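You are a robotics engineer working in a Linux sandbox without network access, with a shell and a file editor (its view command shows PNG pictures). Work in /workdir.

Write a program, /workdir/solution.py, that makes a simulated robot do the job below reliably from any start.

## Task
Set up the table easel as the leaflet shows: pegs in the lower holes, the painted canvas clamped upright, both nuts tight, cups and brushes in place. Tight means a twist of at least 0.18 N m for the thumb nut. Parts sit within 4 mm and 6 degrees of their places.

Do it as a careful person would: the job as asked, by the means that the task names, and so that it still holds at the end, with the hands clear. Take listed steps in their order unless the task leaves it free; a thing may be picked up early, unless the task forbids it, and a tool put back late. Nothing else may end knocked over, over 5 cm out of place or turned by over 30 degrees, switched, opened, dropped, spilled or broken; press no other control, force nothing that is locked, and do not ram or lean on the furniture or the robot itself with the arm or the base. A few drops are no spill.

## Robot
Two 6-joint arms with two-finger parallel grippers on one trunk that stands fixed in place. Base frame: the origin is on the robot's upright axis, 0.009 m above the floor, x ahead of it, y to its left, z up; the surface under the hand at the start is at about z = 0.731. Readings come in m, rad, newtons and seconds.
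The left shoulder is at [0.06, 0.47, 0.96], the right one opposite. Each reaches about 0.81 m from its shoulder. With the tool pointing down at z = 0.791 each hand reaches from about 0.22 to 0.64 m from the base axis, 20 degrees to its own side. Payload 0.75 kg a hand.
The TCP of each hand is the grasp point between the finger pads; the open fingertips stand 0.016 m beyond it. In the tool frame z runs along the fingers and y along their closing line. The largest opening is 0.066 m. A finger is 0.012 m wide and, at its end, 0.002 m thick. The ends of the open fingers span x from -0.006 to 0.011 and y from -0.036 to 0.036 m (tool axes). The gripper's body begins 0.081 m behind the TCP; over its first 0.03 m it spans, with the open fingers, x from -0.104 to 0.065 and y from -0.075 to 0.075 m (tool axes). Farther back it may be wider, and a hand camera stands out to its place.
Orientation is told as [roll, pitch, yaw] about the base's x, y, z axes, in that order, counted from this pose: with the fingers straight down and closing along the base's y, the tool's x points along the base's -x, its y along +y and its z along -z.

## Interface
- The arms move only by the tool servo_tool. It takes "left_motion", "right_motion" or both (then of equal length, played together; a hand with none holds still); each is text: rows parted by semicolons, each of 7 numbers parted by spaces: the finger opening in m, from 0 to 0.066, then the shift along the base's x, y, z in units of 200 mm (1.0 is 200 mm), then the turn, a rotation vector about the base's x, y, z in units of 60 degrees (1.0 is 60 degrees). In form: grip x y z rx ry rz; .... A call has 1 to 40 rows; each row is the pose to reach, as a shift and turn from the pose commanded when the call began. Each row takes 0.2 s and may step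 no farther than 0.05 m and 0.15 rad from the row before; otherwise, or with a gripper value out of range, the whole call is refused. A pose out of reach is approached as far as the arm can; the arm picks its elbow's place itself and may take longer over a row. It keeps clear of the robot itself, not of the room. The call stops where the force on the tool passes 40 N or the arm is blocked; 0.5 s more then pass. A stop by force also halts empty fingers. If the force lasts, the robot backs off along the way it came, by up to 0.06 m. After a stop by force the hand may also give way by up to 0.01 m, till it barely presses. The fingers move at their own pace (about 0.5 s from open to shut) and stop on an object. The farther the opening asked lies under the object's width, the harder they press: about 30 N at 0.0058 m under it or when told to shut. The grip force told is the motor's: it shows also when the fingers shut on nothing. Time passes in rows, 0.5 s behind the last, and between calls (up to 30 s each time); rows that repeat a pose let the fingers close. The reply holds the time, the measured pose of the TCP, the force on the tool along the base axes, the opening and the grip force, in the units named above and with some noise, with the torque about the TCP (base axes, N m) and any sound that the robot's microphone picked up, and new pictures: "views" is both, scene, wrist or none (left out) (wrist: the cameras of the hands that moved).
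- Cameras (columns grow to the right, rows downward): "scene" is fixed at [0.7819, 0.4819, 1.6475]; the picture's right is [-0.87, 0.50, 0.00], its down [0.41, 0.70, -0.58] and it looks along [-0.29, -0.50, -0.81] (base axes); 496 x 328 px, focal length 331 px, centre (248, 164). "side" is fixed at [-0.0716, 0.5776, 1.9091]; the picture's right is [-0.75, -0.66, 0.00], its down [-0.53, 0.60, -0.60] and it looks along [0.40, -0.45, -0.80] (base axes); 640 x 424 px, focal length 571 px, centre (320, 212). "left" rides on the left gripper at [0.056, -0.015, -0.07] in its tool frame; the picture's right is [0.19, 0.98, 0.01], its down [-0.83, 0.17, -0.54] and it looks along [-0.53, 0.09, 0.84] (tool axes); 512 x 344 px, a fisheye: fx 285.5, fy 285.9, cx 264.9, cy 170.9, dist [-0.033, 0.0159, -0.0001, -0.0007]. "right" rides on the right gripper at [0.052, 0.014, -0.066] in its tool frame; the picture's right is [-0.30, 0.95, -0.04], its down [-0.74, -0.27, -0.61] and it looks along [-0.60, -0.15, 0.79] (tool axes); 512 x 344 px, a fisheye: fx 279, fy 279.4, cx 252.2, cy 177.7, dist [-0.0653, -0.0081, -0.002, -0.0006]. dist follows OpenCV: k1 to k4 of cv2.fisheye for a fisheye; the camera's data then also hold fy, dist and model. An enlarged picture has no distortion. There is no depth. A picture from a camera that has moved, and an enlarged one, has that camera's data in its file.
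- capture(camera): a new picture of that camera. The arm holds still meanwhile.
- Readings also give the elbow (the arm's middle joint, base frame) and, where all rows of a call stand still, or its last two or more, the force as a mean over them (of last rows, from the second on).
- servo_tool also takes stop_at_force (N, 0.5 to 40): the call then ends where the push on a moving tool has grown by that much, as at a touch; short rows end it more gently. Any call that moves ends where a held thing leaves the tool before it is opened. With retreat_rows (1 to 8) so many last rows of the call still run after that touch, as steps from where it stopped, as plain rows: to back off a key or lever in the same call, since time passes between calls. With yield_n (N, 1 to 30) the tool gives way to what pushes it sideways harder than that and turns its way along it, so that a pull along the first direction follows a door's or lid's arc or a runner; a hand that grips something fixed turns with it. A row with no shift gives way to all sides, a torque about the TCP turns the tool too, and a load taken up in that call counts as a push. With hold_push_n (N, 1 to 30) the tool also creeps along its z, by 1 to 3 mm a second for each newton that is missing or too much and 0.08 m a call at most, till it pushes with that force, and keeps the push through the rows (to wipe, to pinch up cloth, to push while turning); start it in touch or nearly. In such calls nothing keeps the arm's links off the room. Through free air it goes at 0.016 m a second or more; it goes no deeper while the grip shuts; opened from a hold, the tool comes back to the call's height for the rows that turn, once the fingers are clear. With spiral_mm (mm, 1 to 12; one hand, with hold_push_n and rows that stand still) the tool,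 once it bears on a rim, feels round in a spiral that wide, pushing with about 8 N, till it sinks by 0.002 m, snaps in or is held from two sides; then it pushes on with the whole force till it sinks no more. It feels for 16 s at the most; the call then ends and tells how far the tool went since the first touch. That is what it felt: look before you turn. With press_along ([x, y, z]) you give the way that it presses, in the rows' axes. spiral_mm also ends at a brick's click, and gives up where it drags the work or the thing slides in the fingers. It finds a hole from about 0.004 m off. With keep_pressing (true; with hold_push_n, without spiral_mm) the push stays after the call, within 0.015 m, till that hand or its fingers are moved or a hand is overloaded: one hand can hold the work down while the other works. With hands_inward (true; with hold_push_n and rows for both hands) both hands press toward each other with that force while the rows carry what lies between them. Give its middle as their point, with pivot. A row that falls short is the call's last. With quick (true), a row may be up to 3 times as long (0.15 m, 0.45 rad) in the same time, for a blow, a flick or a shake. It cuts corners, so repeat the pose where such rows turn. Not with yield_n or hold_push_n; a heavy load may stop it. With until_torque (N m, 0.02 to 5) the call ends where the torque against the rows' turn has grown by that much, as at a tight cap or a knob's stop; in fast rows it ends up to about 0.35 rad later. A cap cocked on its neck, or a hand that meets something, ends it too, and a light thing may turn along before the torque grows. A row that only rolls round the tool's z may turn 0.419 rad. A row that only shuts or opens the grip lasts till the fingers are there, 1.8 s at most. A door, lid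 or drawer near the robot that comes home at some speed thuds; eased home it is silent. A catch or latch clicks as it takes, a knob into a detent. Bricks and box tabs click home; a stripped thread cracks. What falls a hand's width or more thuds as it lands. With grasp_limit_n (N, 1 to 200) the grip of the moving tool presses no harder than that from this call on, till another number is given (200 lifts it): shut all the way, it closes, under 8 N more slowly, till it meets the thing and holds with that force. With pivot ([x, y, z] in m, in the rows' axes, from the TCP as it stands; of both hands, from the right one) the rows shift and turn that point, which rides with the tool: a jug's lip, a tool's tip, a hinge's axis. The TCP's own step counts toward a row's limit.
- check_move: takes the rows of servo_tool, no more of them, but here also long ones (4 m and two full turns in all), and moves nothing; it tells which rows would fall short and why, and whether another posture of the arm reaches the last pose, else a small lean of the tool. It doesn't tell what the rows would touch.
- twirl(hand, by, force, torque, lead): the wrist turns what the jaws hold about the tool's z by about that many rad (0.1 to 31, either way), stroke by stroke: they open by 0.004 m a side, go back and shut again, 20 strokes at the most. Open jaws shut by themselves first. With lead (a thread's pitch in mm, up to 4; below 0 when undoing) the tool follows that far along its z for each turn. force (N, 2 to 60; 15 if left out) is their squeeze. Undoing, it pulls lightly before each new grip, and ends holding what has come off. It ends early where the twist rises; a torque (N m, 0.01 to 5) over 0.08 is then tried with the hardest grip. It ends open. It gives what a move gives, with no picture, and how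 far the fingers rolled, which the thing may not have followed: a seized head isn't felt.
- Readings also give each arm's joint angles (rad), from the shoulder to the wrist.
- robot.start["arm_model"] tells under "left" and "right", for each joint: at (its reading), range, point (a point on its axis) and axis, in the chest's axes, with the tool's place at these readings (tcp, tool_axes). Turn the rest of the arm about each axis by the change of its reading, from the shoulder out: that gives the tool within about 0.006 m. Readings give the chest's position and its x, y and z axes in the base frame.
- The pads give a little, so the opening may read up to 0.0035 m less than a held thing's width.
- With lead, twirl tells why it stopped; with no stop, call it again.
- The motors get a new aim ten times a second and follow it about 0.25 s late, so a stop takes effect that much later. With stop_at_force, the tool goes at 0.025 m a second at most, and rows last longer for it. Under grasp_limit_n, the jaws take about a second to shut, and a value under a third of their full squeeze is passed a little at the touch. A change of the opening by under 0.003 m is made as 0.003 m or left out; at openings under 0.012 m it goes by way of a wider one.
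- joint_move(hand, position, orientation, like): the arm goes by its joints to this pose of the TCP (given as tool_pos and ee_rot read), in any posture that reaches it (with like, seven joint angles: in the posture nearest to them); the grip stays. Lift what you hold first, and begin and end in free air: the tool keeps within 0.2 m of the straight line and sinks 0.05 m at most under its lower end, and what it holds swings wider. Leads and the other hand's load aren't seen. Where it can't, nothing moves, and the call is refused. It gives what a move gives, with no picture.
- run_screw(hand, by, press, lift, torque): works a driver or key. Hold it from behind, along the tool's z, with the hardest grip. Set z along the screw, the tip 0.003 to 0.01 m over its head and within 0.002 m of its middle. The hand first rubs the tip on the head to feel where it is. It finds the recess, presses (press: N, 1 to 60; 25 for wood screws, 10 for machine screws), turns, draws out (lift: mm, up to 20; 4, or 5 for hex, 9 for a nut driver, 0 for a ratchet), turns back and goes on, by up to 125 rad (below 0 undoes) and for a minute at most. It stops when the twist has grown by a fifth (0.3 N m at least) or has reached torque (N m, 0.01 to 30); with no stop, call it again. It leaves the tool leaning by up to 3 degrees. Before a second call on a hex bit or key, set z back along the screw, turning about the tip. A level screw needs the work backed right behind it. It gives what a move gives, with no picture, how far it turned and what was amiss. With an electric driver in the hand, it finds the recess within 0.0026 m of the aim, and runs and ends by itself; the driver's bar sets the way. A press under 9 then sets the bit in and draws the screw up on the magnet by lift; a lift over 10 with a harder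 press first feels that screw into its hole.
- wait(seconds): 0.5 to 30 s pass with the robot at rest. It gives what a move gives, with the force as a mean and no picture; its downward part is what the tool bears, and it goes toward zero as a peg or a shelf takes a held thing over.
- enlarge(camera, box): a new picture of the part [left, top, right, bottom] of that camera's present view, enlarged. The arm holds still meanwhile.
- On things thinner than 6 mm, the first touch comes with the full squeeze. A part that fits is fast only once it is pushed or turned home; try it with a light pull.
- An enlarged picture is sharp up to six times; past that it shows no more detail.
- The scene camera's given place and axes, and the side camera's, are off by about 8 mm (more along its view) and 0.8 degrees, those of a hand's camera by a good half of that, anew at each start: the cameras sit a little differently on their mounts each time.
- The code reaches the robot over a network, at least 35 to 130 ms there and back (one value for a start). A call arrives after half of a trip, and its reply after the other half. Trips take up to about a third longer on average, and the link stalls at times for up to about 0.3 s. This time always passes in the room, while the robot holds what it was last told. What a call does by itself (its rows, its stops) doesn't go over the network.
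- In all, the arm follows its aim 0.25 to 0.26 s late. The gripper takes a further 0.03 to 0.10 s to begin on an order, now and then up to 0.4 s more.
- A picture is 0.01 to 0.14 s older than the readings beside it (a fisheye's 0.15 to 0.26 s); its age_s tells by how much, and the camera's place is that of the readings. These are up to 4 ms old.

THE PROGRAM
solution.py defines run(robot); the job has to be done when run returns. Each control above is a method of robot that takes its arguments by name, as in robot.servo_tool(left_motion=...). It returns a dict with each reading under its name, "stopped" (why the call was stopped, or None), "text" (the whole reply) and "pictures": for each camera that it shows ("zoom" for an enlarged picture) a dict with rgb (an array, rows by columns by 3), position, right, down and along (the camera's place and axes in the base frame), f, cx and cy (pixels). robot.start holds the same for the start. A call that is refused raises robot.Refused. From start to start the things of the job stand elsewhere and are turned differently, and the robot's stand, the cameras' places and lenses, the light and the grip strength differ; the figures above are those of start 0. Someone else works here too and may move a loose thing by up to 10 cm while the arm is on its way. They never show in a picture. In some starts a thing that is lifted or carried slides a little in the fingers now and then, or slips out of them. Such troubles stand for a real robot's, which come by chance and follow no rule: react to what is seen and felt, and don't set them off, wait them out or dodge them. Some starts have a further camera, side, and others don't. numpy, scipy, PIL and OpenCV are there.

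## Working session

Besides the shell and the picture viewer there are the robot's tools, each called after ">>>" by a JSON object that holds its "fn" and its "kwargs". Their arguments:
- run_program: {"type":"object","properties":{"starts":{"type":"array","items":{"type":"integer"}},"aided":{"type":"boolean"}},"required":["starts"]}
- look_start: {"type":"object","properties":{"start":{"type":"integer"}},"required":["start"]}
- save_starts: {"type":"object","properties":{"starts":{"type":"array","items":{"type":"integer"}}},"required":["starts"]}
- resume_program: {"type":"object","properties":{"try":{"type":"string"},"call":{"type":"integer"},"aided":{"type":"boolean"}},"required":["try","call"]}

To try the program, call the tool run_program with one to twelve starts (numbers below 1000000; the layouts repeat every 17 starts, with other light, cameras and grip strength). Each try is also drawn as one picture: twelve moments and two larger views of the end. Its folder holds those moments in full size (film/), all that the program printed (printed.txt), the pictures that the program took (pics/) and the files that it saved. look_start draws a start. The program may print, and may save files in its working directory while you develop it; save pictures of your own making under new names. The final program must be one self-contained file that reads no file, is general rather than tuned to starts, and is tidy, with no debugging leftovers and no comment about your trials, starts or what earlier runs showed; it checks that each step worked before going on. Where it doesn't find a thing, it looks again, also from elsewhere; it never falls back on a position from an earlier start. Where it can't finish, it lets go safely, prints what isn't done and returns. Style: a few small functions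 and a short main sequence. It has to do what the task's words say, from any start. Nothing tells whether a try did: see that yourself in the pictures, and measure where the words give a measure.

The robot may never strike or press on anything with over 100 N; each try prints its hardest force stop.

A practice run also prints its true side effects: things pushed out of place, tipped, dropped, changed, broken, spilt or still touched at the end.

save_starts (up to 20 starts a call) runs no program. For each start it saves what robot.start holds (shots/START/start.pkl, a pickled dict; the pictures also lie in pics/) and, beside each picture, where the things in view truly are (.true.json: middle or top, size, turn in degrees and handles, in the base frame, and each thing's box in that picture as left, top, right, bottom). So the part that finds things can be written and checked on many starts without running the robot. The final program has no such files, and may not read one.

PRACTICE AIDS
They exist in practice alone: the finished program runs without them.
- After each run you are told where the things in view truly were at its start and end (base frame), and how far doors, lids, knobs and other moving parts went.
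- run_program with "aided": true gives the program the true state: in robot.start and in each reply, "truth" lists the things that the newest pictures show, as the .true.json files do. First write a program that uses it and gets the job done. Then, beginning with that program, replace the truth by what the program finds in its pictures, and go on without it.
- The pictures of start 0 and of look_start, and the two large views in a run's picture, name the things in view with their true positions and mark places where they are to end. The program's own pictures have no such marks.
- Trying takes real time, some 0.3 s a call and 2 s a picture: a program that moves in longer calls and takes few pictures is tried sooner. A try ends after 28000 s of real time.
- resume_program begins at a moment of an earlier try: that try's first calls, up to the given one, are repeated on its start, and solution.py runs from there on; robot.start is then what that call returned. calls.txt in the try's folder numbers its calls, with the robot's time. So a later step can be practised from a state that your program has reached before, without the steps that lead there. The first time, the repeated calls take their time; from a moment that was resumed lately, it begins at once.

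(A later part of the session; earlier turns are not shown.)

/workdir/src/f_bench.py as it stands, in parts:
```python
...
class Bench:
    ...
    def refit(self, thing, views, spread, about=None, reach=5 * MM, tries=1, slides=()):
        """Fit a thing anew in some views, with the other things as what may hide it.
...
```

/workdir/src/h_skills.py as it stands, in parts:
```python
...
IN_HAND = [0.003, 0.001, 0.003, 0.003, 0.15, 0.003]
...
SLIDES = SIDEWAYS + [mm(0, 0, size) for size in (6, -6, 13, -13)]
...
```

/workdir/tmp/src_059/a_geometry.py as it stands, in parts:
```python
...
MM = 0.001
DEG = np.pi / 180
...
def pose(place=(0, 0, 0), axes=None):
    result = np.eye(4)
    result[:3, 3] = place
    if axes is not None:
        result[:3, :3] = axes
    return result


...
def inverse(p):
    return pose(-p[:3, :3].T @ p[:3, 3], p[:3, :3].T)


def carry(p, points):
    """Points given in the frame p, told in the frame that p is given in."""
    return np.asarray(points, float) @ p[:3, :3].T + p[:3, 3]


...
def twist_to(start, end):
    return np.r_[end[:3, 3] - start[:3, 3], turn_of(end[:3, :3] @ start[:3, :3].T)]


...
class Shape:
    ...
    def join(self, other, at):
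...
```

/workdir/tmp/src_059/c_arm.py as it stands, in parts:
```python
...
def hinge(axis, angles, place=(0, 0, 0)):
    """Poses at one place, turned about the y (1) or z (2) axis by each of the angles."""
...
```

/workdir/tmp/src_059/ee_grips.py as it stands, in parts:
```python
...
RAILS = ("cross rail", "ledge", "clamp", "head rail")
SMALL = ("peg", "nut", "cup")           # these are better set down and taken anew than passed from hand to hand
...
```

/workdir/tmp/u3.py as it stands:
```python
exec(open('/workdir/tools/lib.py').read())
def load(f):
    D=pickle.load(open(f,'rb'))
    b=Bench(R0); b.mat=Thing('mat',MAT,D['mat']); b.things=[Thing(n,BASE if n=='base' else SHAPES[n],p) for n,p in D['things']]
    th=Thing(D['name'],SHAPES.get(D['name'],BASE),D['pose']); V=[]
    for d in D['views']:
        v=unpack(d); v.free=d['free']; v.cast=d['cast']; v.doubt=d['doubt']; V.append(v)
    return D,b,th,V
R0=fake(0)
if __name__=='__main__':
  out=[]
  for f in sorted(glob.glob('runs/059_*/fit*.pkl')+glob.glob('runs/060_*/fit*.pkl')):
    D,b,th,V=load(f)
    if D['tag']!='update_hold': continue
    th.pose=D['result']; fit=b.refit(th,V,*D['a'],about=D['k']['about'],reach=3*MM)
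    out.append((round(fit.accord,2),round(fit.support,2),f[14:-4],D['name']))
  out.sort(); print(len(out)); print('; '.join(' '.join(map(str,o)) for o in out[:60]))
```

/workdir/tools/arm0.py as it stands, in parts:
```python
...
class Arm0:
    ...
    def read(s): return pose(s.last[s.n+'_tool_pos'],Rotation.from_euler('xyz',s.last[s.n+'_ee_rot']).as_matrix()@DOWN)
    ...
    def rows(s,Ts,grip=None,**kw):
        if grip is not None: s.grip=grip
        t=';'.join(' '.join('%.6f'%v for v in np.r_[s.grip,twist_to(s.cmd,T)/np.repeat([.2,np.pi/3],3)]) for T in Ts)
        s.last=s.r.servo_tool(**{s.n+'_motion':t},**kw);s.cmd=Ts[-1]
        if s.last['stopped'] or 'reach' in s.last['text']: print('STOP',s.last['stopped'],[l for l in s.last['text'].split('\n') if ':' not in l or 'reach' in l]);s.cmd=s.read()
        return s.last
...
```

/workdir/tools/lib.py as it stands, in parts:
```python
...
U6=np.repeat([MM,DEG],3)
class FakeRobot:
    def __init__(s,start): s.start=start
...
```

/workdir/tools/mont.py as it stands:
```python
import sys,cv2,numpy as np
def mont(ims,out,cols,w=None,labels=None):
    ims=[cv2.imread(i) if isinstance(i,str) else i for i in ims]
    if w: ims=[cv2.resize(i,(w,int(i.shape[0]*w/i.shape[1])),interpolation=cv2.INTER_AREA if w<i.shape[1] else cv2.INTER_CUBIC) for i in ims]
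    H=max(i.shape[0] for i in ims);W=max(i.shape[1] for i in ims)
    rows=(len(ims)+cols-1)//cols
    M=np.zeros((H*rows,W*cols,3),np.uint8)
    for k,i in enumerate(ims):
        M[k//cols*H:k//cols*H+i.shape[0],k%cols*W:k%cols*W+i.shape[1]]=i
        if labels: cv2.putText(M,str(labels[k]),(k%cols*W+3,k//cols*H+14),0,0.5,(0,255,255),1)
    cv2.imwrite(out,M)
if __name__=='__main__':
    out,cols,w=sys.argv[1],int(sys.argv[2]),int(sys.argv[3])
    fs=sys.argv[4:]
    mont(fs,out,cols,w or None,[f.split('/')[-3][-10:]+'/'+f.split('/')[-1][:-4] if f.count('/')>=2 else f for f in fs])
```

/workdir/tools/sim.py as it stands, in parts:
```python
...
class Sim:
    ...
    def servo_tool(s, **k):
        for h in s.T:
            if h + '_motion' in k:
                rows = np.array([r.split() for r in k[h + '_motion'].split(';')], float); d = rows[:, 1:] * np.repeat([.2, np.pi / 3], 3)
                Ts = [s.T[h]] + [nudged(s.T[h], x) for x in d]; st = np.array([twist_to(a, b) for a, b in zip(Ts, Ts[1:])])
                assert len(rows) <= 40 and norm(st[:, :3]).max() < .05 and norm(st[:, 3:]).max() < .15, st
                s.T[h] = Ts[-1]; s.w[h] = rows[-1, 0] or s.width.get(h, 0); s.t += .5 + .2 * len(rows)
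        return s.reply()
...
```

```bash
cd /workdir; cat src/e_plan.py src/ee_grips.py
```

```text
# ---------------------------------------------------------------- keeping clear

class Thing:
    """Something in the room. It goes along with its holder: a hand, or the part it is fitted to."""

    def __init__(self, name, shape, at):
        self.name, self.shape, self.holder, self.local = name, shape, None, at
        self.seat, self.fitted, self.tumbled, self.failures = None, False, False, 0

    @property
    def pose(self):
        return self.holder.pose @ self.local if self.holder else self.local

    @pose.setter
    def pose(self, at):
        self.local = inverse(self.holder.pose) @ at if self.holder else at

    @property
    def fallen(self):
        return not self.holder and bool(self.pose[2, 2] < 0.9)

    def pass_to(self, holder):
        at, self.holder = self.pose, holder
        self.pose = at

    def way_out(self):
        """The shift that lifts it clear of where it rests."""
        return carry(self.seat.pose, self.seat.hover) - self.pose[:3, 3] if self.seat else Z * 0.04

    def corners(self, margin=0.006):
        signs = np.array([(x, y, z) for x in (-1, 1) for y in (-1, 1) for z in (-1, 1)])
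        points = np.vstack([carry(middle, signs * half) for middle, half in self.shape.boxes])
        return carry(self.pose, np.where(signs < 0, points.min(0) - margin, points.max(0) + margin))


def beads(*strings):
    """Spheres (x, y, z, radius) strung between pairs of spheres given in mm."""
    spheres = []
    for first, last in strings:
        count = int(norm(np.subtract(last, first)[:3]) / (first[3] + last[3]) * 2.2) + 2
        spheres.append(np.linspace(first, last, count if first != last else 1))
    return np.vstack(spheres) * MM


FOREARM_BEADS = beads(((0, 0, 0, 45), (0, 0, 170, 30)))
FORK_BEADS = beads(((0, 0, -95, 42), (0, 0, -55, 46)), ((0, 0, 0, 40),) * 2)
WRIST_BEADS = beads(((0, 0, 28, 40), (0, 0, 55, 40)))
PALM_BEADS = beads(((-22, 0, -113, 23), (-2, 0, -113, 23)), ((-9, -67, -86, 14), (-9, 67, -86, 14)),
                   ((9, -67, -86, 14), (9, 67, -86, 14)), ((-30, 0, -93, 11),) * 2, ((22, -15, -94, 11), (22, 15, -94, 11)),
                   ((-73, -12, -121, 16), (-73, 12, -121, 16)), ((-96, -13, -110, 16), (-96, 13, -110, 16)))
FINGER_BEADS = beads(((-4, 1.5, 13.5, 2.8), (-16, 11, -28, 10)), ((7, 1.5, 13.5, 2.8), (16, 11, -28, 10)),
                     ((1.5, 1.5, 13.5, 2.8),) * 2, ((-16, 15, -42, 14), (18, 15, -42, 14)), ((-10, 16, -62, 15), (10, 16, -62, 15)))


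def hand_beads(arm, opening):
    finger = FINGER_BEADS + (0, opening / 2, 0, 0)
    camera = np.r_[arm.told_mount[:3, 3] - Z * 14 * MM, 13 * MM]
    return np.vstack([PALM_BEADS, camera, finger, finger * (1, -1, 1, 1)])


def shape_beads(shape):
    """Spheres that fill a shape."""
    spheres = []
    for middle, half in shape.boxes:
        radius = max(half.min(), 4 * MM)
        spans = [np.linspace(-1, 1, int(np.ceil(h / radius))) * max(h - radius, 0) for h in half]
        centres = carry(middle, np.stack(np.meshgrid(*spans), -1).reshape(-1, 3))
        spheres.append(np.c_[centres, np.full(len(centres), 1.3 * radius)])
    return np.vstack(spheres)


def placed(spheres, poses):
    centres = spheres[:, :3] @ np.swapaxes(poses[..., :3, :3], -1, -2) + poses[..., None, :3, 3]
    return np.concatenate([centres, np.broadcast_to(spheres[:, 3:], centres.shape[:-1] + (1,))], -1)


def arm_beads(arm, joints, hand):
    return np.concatenate([placed(spheres, poses) for spheres, poses in
                           zip((FOREARM_BEADS, FORK_BEADS, WRIST_BEADS, hand), links(joints, arm.shoulder))], -2)


class Obstacles:
    """Boxes and spheres to keep clear of."""

    def __init__(self, things, spheres=np.zeros((0, 4))):
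        boxes = [(thing.pose @ middle, half) for thing in things for middle, half in thing.shape.boxes]
        self.frames = np.array([inverse(middle)[:3] for middle, _ in boxes], np.float32)
        self.halves = np.array([half for _, half in boxes], np.float32)
        self.spheres = spheres

    def gap(self, spheres):
        """The least distance to any obstacle, for each set of spheres."""
        if spheres.size > 200000 and len(spheres) > 1:
            return np.concatenate([self.gap(some) for some in np.array_split(spheres, 2)])
        flat = spheres.reshape(-1, 4).astype(np.float32)
        centres, squares = flat[:, :3].T.copy(), np.ones(len(flat), np.float32)
        for frame, half in zip(self.frames, self.halves):
            beyond = np.maximum(abs(frame[:, :3] @ centres + frame[:, 3:]) - half[:, None], 0)
            squares = np.minimum(squares, (beyond * beyond).sum(0))
        nearest = np.sqrt(squares)
        if len(self.spheres):
            nearest = np.minimum(nearest, (cdist(flat[:, :3], self.spheres[:, :3]) - self.spheres[:, 3]).min(1))
        return (nearest - flat[:, 3]).reshape(spheres.shape[:-1]).min(-1)


def route(arm, goal, gaps, chance, margin=0.02):
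    """A short list of joint values that leads to the goal. gaps(joints) tells the distances that have to stay open."""
    start = arm.joints
    ends = np.array([start, goal])
    end_gaps, end_tools = gaps(ends), arm.tool_at(ends)[:, :3, 3]

    def free_share(a, b):
        joints = np.linspace(a, b, int(abs(b - a).max() / 0.03) + 2)
        away = norm(arm.tool_at(joints)[:, None, :3, 3] - end_tools)
        needed = np.minimum(margin, (end_gaps - 0.002 + 0.12 * away[..., None]).min(1))
        return np.cumprod((gaps(joints) >= needed).all(1)).mean()

    def grow(tree, guess):
        for path in (tree[0], min(tree, key=lambda path: norm(path[-1] - guess))):
            share = free_share(path[-1], guess)
            if share == 1:
                tree.append(path + [guess])
                return True
        if share * norm(guess - path[-1]) > 0.2:
            tree.append(path + [path[-1] + 0.7 * share * (guess - path[-1])])
        return False

    def shortened(path):
        onward = next((k for k in range(len(path) - 1, 1, -1) if free_share(path[0], path[k]) == 1), 1)
        return [path[onward]] + shortened(path[onward:]) if path[1:] else []

    if free_share(start, goal) == 1:
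        return [goal]
    trees = [[start]], [[goal]]
    for attempt in range(1500):
        spread = 0.15 + attempt / 700
        guess = start + (goal - start) * chance.uniform(-0.1, 1.1) + spread * chance.normal(size=6) * (0.6, 0.6, 0.6, 1, 1, 1)
        guess = np.clip(guess - (0, 0.8 * spread, 0, 0, 0, 0), LOWEST, HIGHEST)
        if grow(trees[0], guess) & grow(trees[1], guess):
            return shortened(trees[0][-1] + trees[1][-1][-2::-1])
    return None


def facing(direction, hint):
    """Axes whose z is the direction and whose x is as near to the hint as it can be."""
    z = unit(direction)
    y = unit(np.cross(z, hint))
    return np.stack([np.cross(y, z), y, z], -1)


def sighting_pose(arm, eye, target, spin=0.0):
    """The tool's pose at which its camera stands at the eye and sees the target past the fingers."""
    tool = hinge(2, spin)
    tool[..., :3, :3] = facing(np.subtract(target, eye), (-1, 0, -0.2)) @ tool[..., :3, :3] @ FREE_SIGHT.T
    tool[..., :3, 3] = eye - tool[..., :3, :3] @ arm.mount[:3, 3]
    return tool


def box_around(view, points, least=90):
    """The square of a picture that holds these points."""
    pixels = np.clip(view.pixels(points), 0, view.size)
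    side = np.clip(np.ptp(pixels, axis=0).max() + 12, least, view.size.min())
    corner = np.clip((pixels.min(0) + pixels.max(0) - side) / 2, 0, view.size - side)
    return np.r_[corner, corner + side]


# ---------------------------------------------------------------- choosing grips

PAD = np.array([1.5, 0, 13]) * MM       # where the fingers bear on a thing, in the tool's frame
FINGERTIP = np.array([(-6.5, 0, 16), (9.5, 0, 16)]) * MM
STAND_OFF = pose(-Z * 0.03)
ROOM, RELEASE = 0.013, 0.008            # how much wider than a thing the fingers open to take it, and to let it go


class Grip:
    """A way to hold a part: the tool's pose in the part's frame, the width held and how awkward it is."""

    def __init__(self, tool, width, cost):
        self.tool, self.width, self.cost = tool, width, cost
        self.opening = min(width + ROOM, WIDE_OPEN)


def pinches(point, across, width, cost=0.0, deep=0.0, slant_cost=0.0, step=12):
    """Grips from all round on one spot of a part (mm). Slant is the tool's angle to the part's z."""
    grips = []
    for slant in np.arange(-180, 180, step) * DEG:
        along = turn(across * slant) @ (-Z if across[2] == 0 else X)
        for side in (across, -across):
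            axes = np.stack([np.cross(side, along), side, along], 1)
            tool = pose(np.array(point) * MM - axes @ (PAD - Z * deep * MM), axes)
            grips.append(Grip(tool, width * MM, cost + slant_cost * abs(slant)))
    return grips


def rail_grips(end, width, height):
    """The less the fingers slant, the deeper they can reach without meeting the mat."""
    grips = [grip for x in (-end, -56, -30, 0, 30, 56, end) for grip in pinches((x, 0, height), Y, width, abs(x) / 220)]
    for grip in grips:
        slant = min(abs(grip.tool[0, 2]), 0.58)
        grip.tool, grip.cost = grip.tool @ pose(Z * (3.2 - 5.5 * slant) * MM), grip.cost + 0.5 * slant
    return grips


def brush_grips(height):
    return [grip for z in (35, height - 46, height - 21) for grip in pinches((0, 0, z), Y, 12, z / 150, 4)]


def low_grips(heights, across, width, reach=5):
    """Grips on a stick that lies on the table: the fingertips go only so far (mm) past its axis."""
    grips = [grip for z in heights for grip in pinches((0, 0, z), across, width, 1.5) if abs(grip.tool[2, 2]) < 0.85]
    for grip in grips:
        down = unit(grip.tool[:3, 2] * (1, 1, 0))
        grip.tool = shifted(grip.tool, down * (reach * MM - (carry(grip.tool, FINGERTIP) @ down).max()))
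    return grips


def edge_grips(*edges):
    """Grips on the top and bottom of a rail that lies on its side. An edge is its y and its thickness."""
    return [grip for x in (-40, 0, 40) for y, thick in edges for grip in pinches((x, y, thick / 2), Z, thick, 1.5, 2, step=18)]


GRIPS = {
    "upright": [grip for z in (70, 115, 160, 190) for across, width in ((X, 17.8), (Y, 13.8))
                for grip in pinches((0, 0, z), across, width, z / 150, 8)],
    "cross rail": rail_grips(78, 28, 9),
    "ledge": rail_grips(78, 48, 9),
    "clamp": rail_grips(78, 44.8, 11),
    "head rail": rail_grips(70, 21.8, 8.7),
    "peg": [grip for z, cost in ((27, 0), (30, 0.4), (33, 1.2)) for grip in pinches((0, 0, z), Y, 14, cost, 2, 0.6, 6)],
    "canvas": [grip for x, z in ((-62, 88), (-36, 88), (0, 88), (36, 88), (62, 88), (-62, 50), (62, 50), (-62, 12), (62, 12))
               for grip in pinches((x, 0, z), Y, 12, abs(x) / 300, 4, step=10)],
    "nut": [grip for z, cost in ((10, 0), (12, 0.7)) for grip in pinches((0, 0, z), Y, 26.2, cost, 0, 0.3, 6)],
    "cup": pinches((0, 0, 27), Y, 33.6, deep=3, slant_cost=0.3),
    "yellow brush": brush_grips(101),
    "green brush": brush_grips(111),
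    "blue brush": brush_grips(121),
}
FALLEN_GRIPS = {
    "upright": low_grips((75, 115, 170), X, 17.8) + low_grips((75, 115, 170), Y, 13.8, 7),
    "cross rail": edge_grips((-5, 13.9), (5, 13.9)),
    "ledge": edge_grips((-17, 20.8), (15, 13.9)),
    "clamp": edge_grips((-17, 19.9), (17, 19.9)),
    "head rail": edge_grips((-2, 11.9), (2, 11.9)),
    "peg": low_grips((25,), Y, 14) + pinches((0, 0, 7), X, 6, 2, 2, step=18),
    "nut": pinches((0, 0, 8), X, 26.2, 1.5, step=18),
    "cup": pinches((0, 0, 8), X, 33.6, 1.5, 3, step=18),
    **dict.fromkeys(BRUSH_PLACES, low_grips((30, 55), Y, 12, 4.5)),
}
RAILS = ("cross rail", "ledge", "clamp", "head rail")
SMALL = ("peg", "nut", "cup")           # these are better set down and taken anew than passed from hand to hand
LOOKS_ALIKE = {"upright": 2, "cross rail": 2, "head rail": 2, "ledge": 1, "clamp": 1, "canvas": 1}


def spins(name, most=36):
    """The turns about a part's z that leave it as it was."""
    count = LOOKS_ALIKE.get(name, most)
    return hinge(2, np.arange(count) * 2 * np.pi / count)


def padded(hand):
    """The hand with some room round it, the more the farther from the fingertips."""
    return hand + np.outer(np.clip(0.06 * (PAD[2] - hand[:, 2]), 0, 0.005), (0, 0, 0, 1))


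@functools.cache
def usable_grips(arm, name, fallen=False):
    part, grips = Obstacles([Thing(name, SHAPES[name], np.eye(4))]), GRIPS[name] + FALLEN_GRIPS.get(name, []) * fallen
    return [grip for grip in grips if part.gap(placed(padded(hand_beads(arm, grip.opening)), grip.tool)) > 2 * MM]


def strain(arm, tools, obstacles, opening):
    """How awkward each series of tool poses (last axis) is: infinite if out of reach or too near to something."""
    joints = arm.solve(tools)
    spare = leeway(joints).min(-1)
    fine = (spare > 0.005) & (abs(np.diff(joints, axis=-2)).max((-1, -2)) < 1.2)
    gap = obstacles.gap(arm_beads(arm, joints[fine], padded(hand_beads(arm, opening)))).min(-1, initial=1)
    costs = np.full(spare.shape, np.inf)
    costs[fine] = 0.08 / (spare[fine] + 0.025) + np.interp(gap / MM, (-1, 1, 3, 12), (3.5, 0.6, 0.25, 0.05), left=np.inf)
    return costs


def best_poses(arm, grips, choices, extra, leave, room, obstacles):
    """For each grip the least cost of holding the part at one of its choices of pose, and that pose.

    leave holds the shifts by which the part comes or goes."""
    at = choices @ np.array([grip.tool for grip in grips])[:, None]
    series = np.stack([at @ STAND_OFF, at] + [pose(shift) @ at for shift in leave], 2)
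    costs = strain(arm, series, obstacles, max(grip.width for grip in grips) + room) + extra
    best = costs.argmin(1)
    return costs.min(1), np.broadcast_to(choices, at.shape)[np.arange(len(grips)), best]


def seems_sunk(part, obstacles):
    """How far a part seems to lie below the top that bears it, through errors of sight."""
    points = carry(part.pose, part.shape.rows[:, :3])
    height = obstacles.gap(np.r_[points[points[:, 2].argmin()] + Z * 7 * MM, 0][None])
    return np.interp(height / MM, (2, 4, 7), (0, 3, 0)) * MM


def pick_costs(arm, grips, part, obstacles):
    """A bar or plate that lies too far off may be taken askew: it comes round as the fingers close."""
    skews = [(0, 0)] + [(lean, 0) for lean in (-3, 3, -6, 6) if part.name in LOOKS_ALIKE]
    skews = np.array(skews + [(0, yaw) for yaw in (-10, 10, -19, 19, -28, 28) if part.name in RAILS]) * DEG
    choices = np.array([[nudged(at, np.r_[0, 0, 0, (at @ grip.tool)[:3, 0] * lean + Z * yaw], carry(at @ grip.tool, PAD))
                         for at in part.pose @ spins(part.name) for lean, yaw in skews] for grip in grips[:None if skews.any() else 1]])
    outmost = np.array([[abs(carry(grip.tool, PAD)[0]) > 0.065] for grip in grips])
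    extra = np.resize(abs(skews) @ (2, 1), choices.shape[1]) * (15 + 30 * outmost)
    sunk = seems_sunk(part, obstacles)
    costs, poses = best_poses(arm, grips, pose(Z * sunk) @ choices, extra, [part.way_out()], ROOM, obstacles)
    return costs, pose(-Z * sunk) @ poses


def place_costs(arm, grips, seat, obstacles):
    leave = [seat.pose[:3, :3] @ seat.hover * share for share in (0.5, 1)]
    choices = np.array([seat.pose @ pose(axes=turn(X * lean)) @ spin for spin in spins(seat.name) for lean in seat.leans])
    return best_poses(arm, grips, choices[None], np.resize(3 * np.abs(seat.leans), len(choices)), leave, RELEASE, obstacles)


def meeting_poses(bench, part):
    """Poses for a part between both hands: over the table, with room all round."""
    poses, spheres = np.tile(np.eye(4), (6000, 1, 1)), shape_beads(part.shape)
    chance = np.random.default_rng(part.failures)
    poses[:, :3, :3] = Rotation.random(len(poses), chance).as_matrix()
    places = chance.uniform((0.35, -0.1, 0.2), (0.42, 0.1, 0.42), (len(poses), 3)) + Z * bench.floor
    poses[:, :3, 3] = places - poses[:, :3, :3] @ spheres[:, :3].mean(0)
    return poses[bench.round_about(part).gap(placed(spheres[::3], poses)) > 0.06][:1000]


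def meetings(arms, grips, poses, obstacles):
    """The pairs of grips with which both hands can hold a part in one of these poses: both indices, cost and pose."""
    costs, hands = [], []
    for arm, own in zip(arms, grips):
        tools = poses @ np.array([grip.tool for grip in own])[:, None]
        joints = arm.solve(tools)
        spare = np.minimum(leeway(joints), 1.9 - abs(joints[..., 3]))
        fine = (spare > 0.2) & (tools[..., 2, 2] < 0.3)
        fine[fine] = obstacles.gap(arm_beads(arm, joints[fine], PALM_BEADS[::4])) > 0.04
        costs.append(np.where(fine, 0.1 / abs(spare), np.inf).astype(np.float32))
        hands.append([placed(np.vstack([padded(hand_beads(arm, grip.opening)), WRIST_BEADS - (0, 0, HAND, 0)]), grip.tool)
                      for grip in own])
    pairs, right_hands = [], np.array(hands[1])
    for i, left_hand in enumerate(hands[0]):
        both = costs[0][i] + costs[1]
        near = np.flatnonzero(np.isfinite(both.min(1)))
        pairs += [(i, len(hands[0]) + j, both[j].min() + 0.015 / gap, poses[both[j].argmin()])
                  for j, gap in zip(near, Obstacles([], left_hand).gap(right_hands[near])) if gap > 0.012]
    return pairs


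class Plan:
    """For every grip of either hand, what it costs to get the part from there to its seat, and the next move.

    A move is a place, or the index of the other hand's grip, with the part's pose there."""

    def __init__(self, bench, part, seat):
        self.arms, self.obstacles = bench.arms, bench.round_about(part)
        self.grips = [list(usable_grips(arm, part.name, part.fallen)) for arm in self.arms]
        for arm, own in zip(self.arms, self.grips):
            if part.holder is arm:
                own.append(Grip(inverse(part.local), float(arm.reading("width")), np.inf))
        self.holds = [(arm, grip) for arm, own in zip(self.arms, self.grips) for grip in own]
        self.awkward = np.array([grip.cost + 0.3 * bench.chance.uniform(0, part.failures) for _, grip in self.holds])
        if part.holder in self.arms:
            start = np.where(np.isinf(self.awkward), 0, np.inf)
        else:
            start, self.picks = self.for_all(pick_costs, part)
            start += self.awkward
        self.rest, self.moves = np.full(len(start), np.inf), {}
        self.add_place(seat, 0)
        onward = self.rest + self.awkward
        for stand in bench.stands(part):
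            if (start + self.rest).min() > 2.5 + onward.min():
                self.add_place(stand, stand.risk + (self.for_all(pick_costs, stand)[0] + onward).min())
        if (start + self.rest).min() > (10 if part.name in SMALL else 3.5):
            self.add_handovers(meeting_poses(bench, part))
        self.first = (start + self.rest).argmin()
        self.cost = (start + self.rest).min()

    def for_all(self, costs_of, thing):
        each = [costs_of(arm, own, thing, self.obstacles) for arm, own in zip(self.arms, self.grips)]
        return [np.concatenate(column) for column in zip(*each)]

    def offer(self, hold, cost, move):
        if cost < self.rest[hold]:
            self.rest[hold], self.moves[hold] = cost, move

    def add_place(self, place, then):
        if np.isfinite(then):
            for hold, (cost, at) in enumerate(zip(*self.for_all(place_costs, place))):
                self.offer(hold, cost + then, (place, at))

    def add_handovers(self, poses):
        for left, right, cost, at in meetings(self.arms, self.grips, poses, self.obstacles) * 2:
            for giver, taker in ((left, right), (right, left)):
                self.offer(giver, 2 + cost + self.awkward[taker] + self.rest[taker], (taker, at))
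```

```bash
cd /workdir; sed -i 's/^class FakeRobot:/class FakeRobot:\n    Refused=RuntimeError/' tools/lib.py; timeout 550 python tmp/u3.py; sed -n 205,232p runs/060_start101/calls.txt | tr '\n' ';' | cut -c1-900
```

```text
289
0.29 0.37 93/fit035 cross rail; 0.29 0.65 77/fit001 upright; 0.31 0.58 75/fit007 upright; 0.38 0.72 79/fit021 ledge; 0.38 0.73 75/fit003 upright; 0.38 0.8 87/fit008 cross rail; 0.43 0.7 77/fit005 upright; 0.48 0.75 89/fit026 canvas; 0.5 0.57 101/fit022 upright; 0.5 0.65 77/fit022 canvas; 0.5 0.79 87/fit014 peg; 0.53 0.76 87/fit026 canvas; 0.53 0.83 74/fit031 canvas; 0.53 0.84 100/fit018 ledge; 0.54 0.61 101/fit004 upright; 0.54 0.69 73/fit002 upright; 0.54 0.81 93/fit012 cross rail; 0.55 0.57 93/fit070 cross rail; 0.55 0.68 87/fit001 upright; 0.55 0.79 87/fit055 blue brush; 0.56 0.74 75/fit001 upright; 0.57 0.59 101/fit018 upright; 0.57 0.68 69/fit010 upright; 0.57 0.76 98/fit005 upright; 0.58 0.79 95/fit005 upright; 0.58 0.89 77/fit021 canvas; 0.59 0.77 87/fit005 upright; 0.6 0.68 87/fit024 canvas; 0.6 0.8 74/fit059 green brush; 0.6 0.81 100/fit017 ledge; 0.6 0.92 89/fit014 cross rail; 0.61 0.65 101/fit006 upright; 0.61 0.77 69/fit041 clamp; 0.62 0.6 101/fit024 upright; 0.62 0.61 101/fit030 upright; 0.62 0.7 98/fit035 nut; 0.62 0.86 74/fit002 upright; 0.63 0.65 101/fit008 upright; 0.63 0.66 101/fit014 upright; 0.63 0.77 69/fit068 yellow brush; 0.63 0.8 80/fit007 cross rail; 0.63 0.82 98/fit032 head rail; 0.64 0.64 101/fit028 upright; 0.64 0.66 101/fit010 upright; 0.65 0.67 101/fit026 upright; 0.65 0.68 101/fit020 upright; 0.65 0.78 79/fit048 cup; 0.65 0.79 93/fit002 upright; 0.65 0.86 98/fit010 cross rail; 0.66 0.8 89/fit023 ledge; 0.66 0.82 98/fit024 canvas; 0.67 0.78 79/fit007 upright; 0.67 0.89 82/fit027 head rail; 0.67 0.9 88/fit012 peg;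 0.67 0.91 74/fit037 head rail; 0.68 0.66 101/fit012 upright; 0.68 0.69 82/fit001 upright; 0.68 0.79 74/fit060 green brush; 0.69 0.8 100/fit021 canvas; 0.69 0.8 89/fit006 upright
205 384.2 s wait;206 384.3 s enlarge;207 385.5 s servo_tool;208 386.3 s servo_tool;209 387.1 s joint_move;210 389.0 s servo_tool;211 390.6 s servo_tool;212 391.6 s servo_tool;213 395.3 s servo_tool;214 396.3 s wait;215 396.4 s enlarge;216 400.0 s servo_tool;217 403.2 s servo_tool;218 407.3 s servo_tool;219 408.3 s wait;220 408.4 s enlarge;221 413.4 s servo_tool;222 416.8 s servo_tool;223 417.8 s wait;224 417.9 s enlarge;225 419.0 s wait;226 419.0 s capture;227 423.4 s wait;228 423.5 s enlarge;229 428.2 s servo_tool;230 430.4 s servo_tool;231 431.8 s servo_tool;232 432.5 s servo_tool;
```

```bash
cd /workdir; cat > solution.py <<'E'
def run(robot):
    def tell(tag, r):
        T = [t for t in robot.capture(camera='scene').get('truth', []) if 'upright' in t['name']]
        print(tag, r['time_s'], r['right_tool_pos'], r['right_width'], r['right_grasp_force'], r['right_wrist_force'], [(t['centre'], t.get('tilt')) for t in T][-1:])
    tell('start', robot.start)
    tell('grip', robot.servo_tool(right_motion="0 0 0 0 0 0 0;0 0 0 0 0 0 0", grasp_limit_n=7))
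    tell('lift', robot.servo_tool(right_motion=';'.join(f"0 0 0 {.04*k} 0 0 0" for k in range(1, 6))))
    tell('grip', robot.servo_tool(right_motion="0 0 0 0 0 0 0;0 0 0 0 0 0 0", grasp_limit_n=200))
E
ls runs/060_start101/pics | sed -n 45,62p | tr '\n' ' '
```

```text
085_zoom.json 085_zoom.png 088_zoom.json 088_zoom.png 092_zoom.json 092_zoom.png 095_zoom.json 095_zoom.png 099_zoom.json 099_zoom.png 106_zoom.json 106_zoom.png 109_zoom.json 109_zoom.png 113_zoom.json 113_zoom.png 116_zoom.json 116_zoom.png 
```

>>> {"fn": "resume_program", "kwargs": {"try": "060_start101", "call": 209, "aided": true}}

```text
start 101: the program ran to its end; ended at 392 s after 7 calls; force stops 0; side effects: easel post1 is still touched; picture: runs/061_start101/film.png
truly, at the start (base frame, m): easel base middle [0.415, -0.043, 0.785], turned -84.0 degrees; easel upright middle [0.587, 0.071, 0.871], turned 70.0 degrees; rest peg middle [0.585, -0.305, 0.771], turned -160.0 degrees; easel upright middle [0.576, -0.097, 0.871], turned 83.0 degrees; rest peg middle [0.259, -0.335, 0.771], turned -52.0 degrees; cross rail middle [0.366, 0.22, 0.761], turned 65.0 degrees; picture ledge middle [0.45, 0.255, 0.764], turned 79.0 degrees; top clamp middle [0.549, 0.227, 0.764], turned 86.0 degrees; head rail middle [0.633, 0.242, 0.76], turned -117.0 degrees; painted canvas middle [0.557, -0.331, 0.804], turned 83.0 degrees; dipper cup middle [0.37, -0.247, 0.773], turned -118.0 degrees; dipper cup middle [0.501, -0.359, 0.773], turned -139.0 degrees; blue stencil brush middle [0.459, -0.356, 0.814], turned -180.0 degrees; green stencil brush middle [0.47, -0.3, 0.809], turned 129.0 degrees; yellow stencil brush middle [0.459, -0.23, 0.804], turned 109.0 degrees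; thumb nut middle [0.296, -0.055, 0.761], turned -112.0 degrees
truly, at the end (base frame, m): easel base middle [0.415, -0.043, 0.785], turned -84.0 degrees; easel upright middle [0.425, 0.018, 0.895], turned 96.0 degrees; rest peg middle [0.585, -0.305, 0.771], turned -160.0 degrees; easel upright middle [0.576, -0.098, 0.895], turned 83.0 degrees; rest peg middle [0.259, -0.335, 0.771], turned -52.0 degrees; cross rail middle [0.366, 0.22, 0.761], turned 65.0 degrees; picture ledge middle [0.45, 0.255, 0.764], turned 79.0 degrees; top clamp middle [0.549, 0.227, 0.764], turned 86.0 degrees; head rail middle [0.633, 0.242, 0.76], turned -117.0 degrees; painted canvas middle [0.557, -0.331, 0.804], turned 83.0 degrees; dipper cup middle [0.37, -0.247, 0.773], turned -118.0 degrees; dipper cup middle [0.501, -0.359, 0.773], turned -139.0 degrees; blue stencil brush middle [0.459, -0.356, 0.814], turned -180.0 degrees; green stencil brush middle [0.47, -0.3, 0.809], turned 129.0 degrees; yellow stencil brush middle [0.459, -0.23, 0.804], turned 109.0 degrees; thumb nut middle [0.296, -0.055, 0.761], turned -112.0 degrees
start 387.1 [0.5704, -0.1051, 0.8228] 0.0311 0.0 [-2.5, -2.5, 2.2] [([0.576, -0.097, 0.871], 0)]
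grip 389.1 [0.5705, -0.1046, 0.8214] 0.0176 6.7 [-2.6, -2.8, 0.8] [([0.577, -0.098, 0.872], 1)]
lift 390.7 [0.5697, -0.1051, 0.844] 0.0176 6.1 [2.3, 2.2, -2.1] [([0.575, -0.098, 0.894], 1)]
grip 391.8 [0.5699, -0.1055, 0.8448] 0.0171 22.7 [1.9, 1.6, -2.6] [([0.576, -0.098, 0.895], 1)]
```

```bash
cd /workdir; cat > solution.py <<'E'
def run(robot):
    r = robot.start
    for h in ('left', 'right'): print(r['time_s'], r[h + '_tool_pos'], r[h + '_width'], r[h + '_grasp_force'], r[h + '_wrist_force'])
    for cam in ('left', 'right', 'scene'): T = robot.capture(camera=cam).get('truth', [])
    print([(t['name'], t['centre'], t.get('tilt')) for t in T if 'upright' in t['name'] or 'cross' in t['name']])
E
```

```text
(no output)
```

>>> {"fn": "resume_program", "kwargs": {"try": "060_start101", "call": 212, "aided": true}}

```text
start 101: the program ran to its end; ended at 392 s after 3 calls; force stops 0; side effects: easel post1 is still touched; picture: runs/062_start101/film.png
truly, at the start (base frame, m): easel base middle [0.415, -0.043, 0.785], turned -84.0 degrees; easel upright middle [0.587, 0.071, 0.871], turned 70.0 degrees; rest peg middle [0.585, -0.305, 0.771], turned -160.0 degrees; easel upright middle [0.576, -0.097, 0.871], turned 83.0 degrees; rest peg middle [0.259, -0.335, 0.771], turned -52.0 degrees; cross rail middle [0.366, 0.22, 0.761], turned 65.0 degrees; picture ledge middle [0.45, 0.255, 0.764], turned 79.0 degrees; top clamp middle [0.549, 0.227, 0.764], turned 86.0 degrees; head rail middle [0.633, 0.242, 0.76], turned -117.0 degrees; painted canvas middle [0.557, -0.331, 0.804], turned 83.0 degrees; dipper cup middle [0.37, -0.247, 0.773], turned -118.0 degrees; dipper cup middle [0.501, -0.359, 0.773], turned -139.0 degrees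; blue stencil brush middle [0.459, -0.356, 0.814], turned -180.0 degrees; green stencil brush middle [0.47, -0.3, 0.809], turned 129.0 degrees; yellow stencil brush middle [0.459, -0.23, 0.804], turned 109.0 degrees; thumb nut middle [0.296, -0.055, 0.761], turned -112.0 degrees
truly, at the end (base frame, m): easel base middle [0.415, -0.043, 0.785], turned -84.0 degrees; easel upright middle [0.425, 0.018, 0.895], turned 96.0 degrees; rest peg middle [0.585, -0.305, 0.771], turned -160.0 degrees; easel upright middle [0.577, -0.1, 0.91], turned 82.0 degrees; rest peg middle [0.259, -0.335, 0.771], turned -52.0 degrees; cross rail middle [0.366, 0.22, 0.761], turned 65.0 degrees; picture ledge middle [0.45, 0.255, 0.764], turned 79.0 degrees; top clamp middle [0.549, 0.227, 0.764], turned 86.0 degrees; head rail middle [0.633, 0.242, 0.76], turned -117.0 degrees; painted canvas middle [0.557, -0.331, 0.804], turned 83.0 degrees; dipper cup middle [0.37, -0.247, 0.773], turned -118.0 degrees; dipper cup middle [0.501, -0.359, 0.773], turned -139.0 degrees; blue stencil brush middle [0.459, -0.356, 0.814], turned -180.0 degrees; green stencil brush middle [0.47, -0.3, 0.809], turned 129.0 degrees; yellow stencil brush middle [0.459, -0.23, 0.804], turned 109.0 degrees; thumb nut middle [0.296, -0.055, 0.761], turned -112.0 degrees
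391.6 [0.2581, 0.5335, 1.09] 0.026 0.0 [2.2, 0.5, 0.2]
391.6 [0.5703, -0.1068, 0.8601] 0.0171 22.3 [0.2, 1.3, -1.8]
[('easel upright', [0.425, 0.018, 0.895], 11), ('easel upright', [0.577, -0.1, 0.91], 0), ('cross rail', [0.366, 0.22, 0.761], 0)]
```

>>> {"fn": "resume_program", "kwargs": {"try": "060_start93", "call": 333, "aided": true}}

```text
start 93: the program ran to its end; ended at 572 s after 3 calls; force stops 0; side effects: easel rail is still touched; picture: runs/063_start93/film.png
truly, at the start (base frame, m): easel base middle [0.424, -0.158, 0.781], turned -72.0 degrees; easel upright middle [0.576, -0.032, 0.867], turned 87.0 degrees; rest peg middle [0.284, -0.07, 0.767], turned -51.0 degrees; easel upright middle [0.569, -0.172, 0.867], turned -96.0 degrees; rest peg middle [0.499, -0.415, 0.767], turned -54.0 degrees; cross rail middle [0.302, 0.176, 0.757], turned 86.0 degrees; picture ledge middle [0.425, 0.164, 0.76], turned 81.0 degrees; top clamp middle [0.517, 0.159, 0.76], turned -82.0 degrees; head rail middle [0.595, 0.209, 0.756], turned 132.0 degrees; painted canvas middle [0.568, -0.407, 0.8], turned 87.0 degrees; dipper cup middle [0.285, -0.118, 0.769], turned 32.0 degrees; dipper cup middle [0.367, -0.482, 0.769], turned -72.0 degrees; blue stencil brush middle [0.468, -0.402, 0.81], turned 85.0 degrees; green stencil brush middle [0.449, -0.33, 0.805], turned -77.0 degrees; yellow stencil brush middle [0.465, -0.467, 0.8], turned -9.0 degrees; thumb nut middle [0.285, -0.283, 0.757], turned -3.0 degrees
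truly, at the end (base frame, m): easel base middle [0.424, -0.158, 0.781], turned -72.0 degrees; easel upright middle [0.458, -0.21, 0.891], turned 108.0 degrees; rest peg middle [0.284, -0.07, 0.767], turned -51.0 degrees; easel upright middle [0.42, -0.096, 0.891], turned -72.0 degrees; rest peg middle [0.499, -0.415, 0.767], turned -54.0 degrees; cross rail middle [0.454, -0.149, 0.99], turned 108.0 degrees; picture ledge middle [0.425, 0.164, 0.76], turned 81.0 degrees; top clamp middle [0.517, 0.159, 0.76], turned -82.0 degrees; head rail middle [0.595, 0.209, 0.756], turned 132.0 degrees; painted canvas middle [0.568, -0.407, 0.8], turned 87.0 degrees; dipper cup middle [0.285, -0.118, 0.769], turned 32.0 degrees; dipper cup middle [0.367, -0.482, 0.769], turned -72.0 degrees; blue stencil brush middle [0.468, -0.402, 0.81], turned 85.0 degrees; green stencil brush middle [0.449, -0.33, 0.805], turned -77.0 degrees; yellow stencil brush middle [0.465, -0.467, 0.8], turned -9.0 degrees; thumb nut middle [0.285, -0.283, 0.757], turned -3.0 degrees
572.1 [0.4365, -0.0829, 0.9994] 0.0268 32.6 [3.3, -2.9, -0.2]
572.1 [0.268, -0.4435, 1.0913] 0.0258 0.1 [1.2, 0.6, 1.8]
[('easel upright', [0.458, -0.21, 0.891], 10), ('easel upright', [0.42, -0.096, 0.891], 10), ('cross rail', [0.454, -0.149, 0.99], 10)]
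```

```bash
cd /workdir; cat > tmp/u4.py <<'E'
exec(open('/workdir/tmp/u3.py').read().split("if __name__")[0])
def long_slides(part, about):
    pad = inverse(part.pose) @ about
    drops = np.arange(0.022, min(part.shape.rows[:, 2].max() - pad[2, 3], 0.06), 0.009)
    return [pad @ swivel @ inverse(pad) @ pose(-Z * drop) for swivel in hinge(1, np.arange(-24, 25, 8) * DEG) for drop in drops]
for f in sorted(glob.glob(sys.argv[1])):
    D,b,th,V=load(f)
    if D['tag']!='update_hold' or not long_slides(th,D['k']['about']): continue
    t=time.time(); k=dict(D['k']); a=b.refit(th,V,*D['a'],**dict(k,tries=1))
    if a.support>.8: continue
    k['slides']=SLIDES+long_slides(th,k['about']); fit=b.refit(th,V,*D['a'],**k)
    pad=lambda T:(carry(inverse(T),k['about'][:3,3])/MM).round()
    print(f[14:-4],D['name'],round(a.merit,2),'->',round(fit.support,2),round(fit.merit,2),pad(D['result']),pad(fit.pose),(twist_to(th.pose,fit.pose)[3:]@k['about'][:3,1]/DEG).round(),round(time.time()-t),flush=True)
E
(timeout 560 python tmp/u4.py 'runs/060_start101/fit*.pkl' > tmp/o1.txt &  timeout 560 python tmp/u4.py 'runs/0[56][90]_start[6-9]*/fit*.pkl' > tmp/o2.txt; wait); cat tmp/o1.txt tmp/o2.txt
```

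```text
101/fit001 upright 0.69 -> 0.72 0.69 [ 0. -7. 67.] [-0. -7. 68.] -0.0 5
101/fit004 upright 0.58 -> 0.69 0.65 [-1. -1. 60.] [  0. -11.  64.] -5.0 6
101/fit006 upright 0.55 -> 0.56 0.75 [-0. -9. 66.] [ -0. -10.  65.] -4.0 6
101/fit008 upright 0.57 -> 0.9 0.82 [  0. -12.  64.] [  0. -10.  98.] -24.0 3
101/fit010 upright 0.67 -> 0.63 0.69 [  0. -12.  65.] [  0. -11.  64.] 1.0 6
101/fit012 upright 0.67 -> 0.65 0.74 [  0. -12.  67.] [  0. -13.  66.] 5.0 6
101/fit014 upright 0.68 -> 0.59 0.7 [  0. -10.  66.] [ -0. -16.  66.] 0.0 6
101/fit016 upright 0.69 -> 0.55 0.73 [ -0. -11.  66.] [ -0. -13.  66.] 2.0 6
101/fit018 upright 0.68 -> 0.61 0.75 [ -0. -12.  66.] [ -0. -14.  67.] 0.0 6
101/fit020 upright 0.71 -> 0.6 0.72 [  0. -11.  66.] [ -0. -12.  66.] 0.0 6
101/fit022 upright 0.64 -> 0.56 0.68 [ -1. -13.  68.] [ 0. -9. 64.] -7.0 6
101/fit024 upright 0.63 -> 0.68 0.71 [ -0. -12.  68.] [  0. -10.  66.] -5.0 6
101/fit026 upright 0.67 -> 0.6 0.75 [  1. -10.  68.] [ -0. -15.  68.] 2.0 6
101/fit028 upright 0.68 -> 0.61 0.73 [  0. -10.  70.] [ -0. -15.  68.] 2.0 7
101/fit030 upright 0.61 -> 0.6 0.67 [ -0. -11.  64.] [ -0. -12.  64.] -3.0 6
69/fit003 upright 0.71 -> 0.79 0.71 [  0.  -6. 187.] [  0.  -6. 187.] -2.0 2
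69/fit010 upright 0.66 -> 0.66 0.7 [ 1.  8. 67.] [ 1.  8. 67.] -2.0 5
69/fit068 yellow brush 0.85 -> 0.77 0.85 [-3. -0. 32.] [-3. -0. 32.] 0.0 2
73/fit002 upright 0.78 -> 0.56 0.81 [-0. -8. 71.] [-0. -8. 71.] -4.0 5
73/fit004 upright 0.76 -> 0.72 0.78 [-1. -7. 71.] [-1. -7. 71.] 1.0 5
75/fit001 upright 0.82 -> 0.76 0.83 [-0. -7. 66.] [ 0. -7. 66.] -0.0 4
75/fit003 upright 0.84 -> 0.79 0.84 [-0. -7. 66.] [-0. -7. 66.] -1.0 2
75/fit007 upright 0.72 -> 0.66 0.81 [ 0. -8. 68.] [ 0. -8. 68.] -1.0 5
77/fit005 upright 0.51 -> 0.76 0.68 [  0.  -8. 158.] [  1.  -7. 158.] -0.0 3
79/fit007 upright 0.69 -> 0.78 0.69 [ 0.  6. 65.] [ 0.  6. 65.] -1.0 3
80/fit001 upright 0.69 -> 0.79 0.69 [-0. -6. 66.] [-0. -6. 66.] -1.0 2
80/fit054 yellow brush 0.79 -> 0.84 0.9 [ 2.  0. 77.] [ 3.  0. 77.] 4.0 2
82/fit001 upright 0.89 -> 0.74 0.91 [-0.  6. 65.] [-0.  6. 65.] 0.0 5
82/fit004 upright 0.75 -> 0.78 0.75 [ 7. -0. 66.] [ 7. -0. 66.] 0.0 3
87/fit001 upright 0.83 -> 0.68 0.83 [-1. -8. 67.] [-1. -8. 67.] 0.0 4
87/fit005 upright 0.8 -> 0.79 0.81 [-1. -7. 67.] [-0. -7. 67.] -1.0 2
88/fit006 upright 0.74 -> 0.61 0.76 [-0. -9. 66.] [-0. -9. 66.] -3.0 6
89/fit008 upright 0.8 -> 0.77 0.8 [-0. -8. 67.] [-0. -8. 67.] 1.0 2
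93/fit002 upright 0.7 -> 0.78 0.7 [ 0. -9. 69.] [ 0. -9. 69.] -0.0 3
93/fit004 upright 0.73 -> 0.8 0.73 [-0. -9. 68.] [-0. -9. 68.] -0.0 3
95/fit005 upright 0.71 -> 0.78 0.71 [ 0. -9. 67.] [ 0. -9. 67.] -0.0 3
98/fit005 upright 0.78 -> 0.75 0.78 [ -1.  -6. 111.] [ -1.  -6. 111.] -0.0 6
98/fit007 upright 0.71 -> 0.88 0.73 [ -0.  -5. 112.] [ -0.  -5. 112.] 1.0 5
98/fit054 green brush 0.87 -> 0.71 0.87 [ 4. -1. 32.] [ 3. -1. 32.] -1.0 5
98/fit058 blue brush 0.88 -> 0.8 0.88 [ 1. -0. 32.] [ 1. -0. 32.] 1.0 3
```

```bash
cd /workdir; cat > tmp/u4.py <<'E'
exec(open('/workdir/tmp/u3.py').read().split("if __name__")[0])
def slid(b, part, views, about):
    pad = inverse(part.pose) @ about
    drops = np.arange(0.022, min(part.shape.rows[:, 2].max() - pad[2, 3], 0.06), 0.009)
    known = part.pose; out=[]
    for drop in drops:
        part.pose = known @ pose(-Z * drop); pad = inverse(part.pose) @ about
        out.append(b.refit(part, views, IN_HAND, about, reach=8*MM, slides=pad @ hinge(1, np.array([-36,-27,-18,-9,9,18,27,36]) * DEG) @ inverse(pad)))
    part.pose = known
    return out
for f in sorted(glob.glob(sys.argv[1])):
    D,b,th,V=load(f)
    if D['tag']!='update_hold' or th.name in SMALL+RAILS: continue
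    t=time.time(); k=dict(D['k']); p=th.pose; th.pose=D['result']; a=b.refit(th,V,*D['a'],**dict(k,tries=1)); th.pose=p
    if a.support>.8: continue
    F=slid(b,th,V,k['about'])
    if not F: continue
    fit=max(F,key=lambda f:f.support+f.merit)
    pad=lambda T:(carry(inverse(T),k['about'][:3,3])/MM).round()
    print(f[14:-4],D['name'][:5],round(a.support,2),round(a.merit,2),'->',round(fit.support,2),round(fit.merit,2),pad(fit.pose)[2]-pad(a.pose)[2],(twist_to(th.pose,fit.pose)[3:]@k['about'][:3,1]/DEG).round(),flush=True)
E
(timeout 560 python tmp/u4.py 'runs/060_start101/fit*.pkl' > tmp/o1.txt &  timeout 560 python tmp/u4.py 'runs/0[56][90]_start[6-9]*/fit*.pkl' > tmp/o2.txt; wait); cat tmp/o1.txt tmp/o2.txt | paste - -
```

```text
101/fit004 uprig 0.61 0.68 -> 0.64 0.58 43.0 -16.0	101/fit006 uprig 0.65 0.73 -> 0.52 0.57 44.0 18.0
101/fit008 uprig 0.61 0.75 -> 0.85 0.82 34.0 -24.0	101/fit010 uprig 0.64 0.76 -> 0.79 0.79 33.0 -19.0
101/fit012 uprig 0.65 0.74 -> 0.73 0.74 31.0 -22.0	101/fit014 uprig 0.64 0.72 -> 0.77 0.75 32.0 -28.0
101/fit016 uprig 0.65 0.73 -> 0.76 0.72 32.0 -26.0	101/fit018 uprig 0.59 0.73 -> 0.74 0.68 33.0 -27.0
101/fit020 uprig 0.65 0.75 -> 0.63 0.74 32.0 -25.0	101/fit022 uprig 0.52 0.72 -> 0.64 0.73 31.0 -23.0
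101/fit024 uprig 0.57 0.71 -> 0.75 0.67 31.0 -29.0	101/fit026 uprig 0.64 0.75 -> 0.63 0.54 30.0 -30.0
101/fit028 uprig 0.62 0.68 -> 0.65 0.65 28.0 -31.0	101/fit030 uprig 0.6 0.66 -> 0.45 0.55 56.0 35.0
69/fit001 uprig 0.8 0.62 -> 0.56 0.68 31.0 39.0	69/fit003 uprig 0.79 0.71 -> 0.58 0.68 22.0 38.0
69/fit010 uprig 0.66 0.66 -> 0.48 0.38 55.0 -0.0	69/fit068 yello 0.73 0.81 -> 0.7 0.65 31.0 1.0
73/fit002 uprig 0.64 0.77 -> 0.37 0.44 43.0 33.0	73/fit004 uprig 0.7 0.76 -> 0.63 0.27 23.0 1.0
75/fit001 uprig 0.74 0.82 -> 0.26 0.45 32.0 35.0	75/fit003 uprig 0.74 0.82 -> 0.6 0.39 55.0 -1.0
75/fit007 uprig 0.58 0.77 -> 0.65 0.56 40.0 -1.0	77/fit001 uprig 0.7 0.65 -> 0.41 0.41 35.0 8.0
77/fit005 uprig 0.76 0.74 -> 0.31 0.5 47.0 36.0	79/fit007 uprig 0.76 0.65 -> 0.3 0.28 50.0 1.0
80/fit001 uprig 0.79 0.7 -> 0.63 0.46 40.0 -1.0	82/fit001 uprig 0.71 0.9 -> 0.58 0.63 22.0 2.0
82/fit004 uprig 0.77 0.73 -> 0.31 0.4 57.0 37.0	87/fit001 uprig 0.68 0.81 -> 0.27 0.45 30.0 -40.0
87/fit005 uprig 0.77 0.79 -> 0.41 0.46 32.0 -2.0	87/fit055 blue  0.8 0.85 -> 0.67 0.63 58.0 1.0
88/fit006 uprig 0.69 0.77 -> 0.61 0.41 56.0 0.0	89/fit004 uprig 0.77 0.76 -> 0.52 0.42 41.0 -1.0
89/fit008 uprig 0.77 0.8 -> 0.81 0.43 56.0 1.0	93/fit002 uprig 0.8 0.72 -> 0.64 0.33 55.0 0.0
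93/fit007 uprig 0.76 0.87 -> 0.27 0.44 39.0 -36.0	95/fit005 uprig 0.78 0.73 -> 0.66 0.33 28.0 0.0
98/fit005 uprig 0.73 0.76 -> 0.66 0.51 41.0 -0.0	98/fit054 green 0.73 0.88 -> 0.5 0.67 59.0 4.0
```

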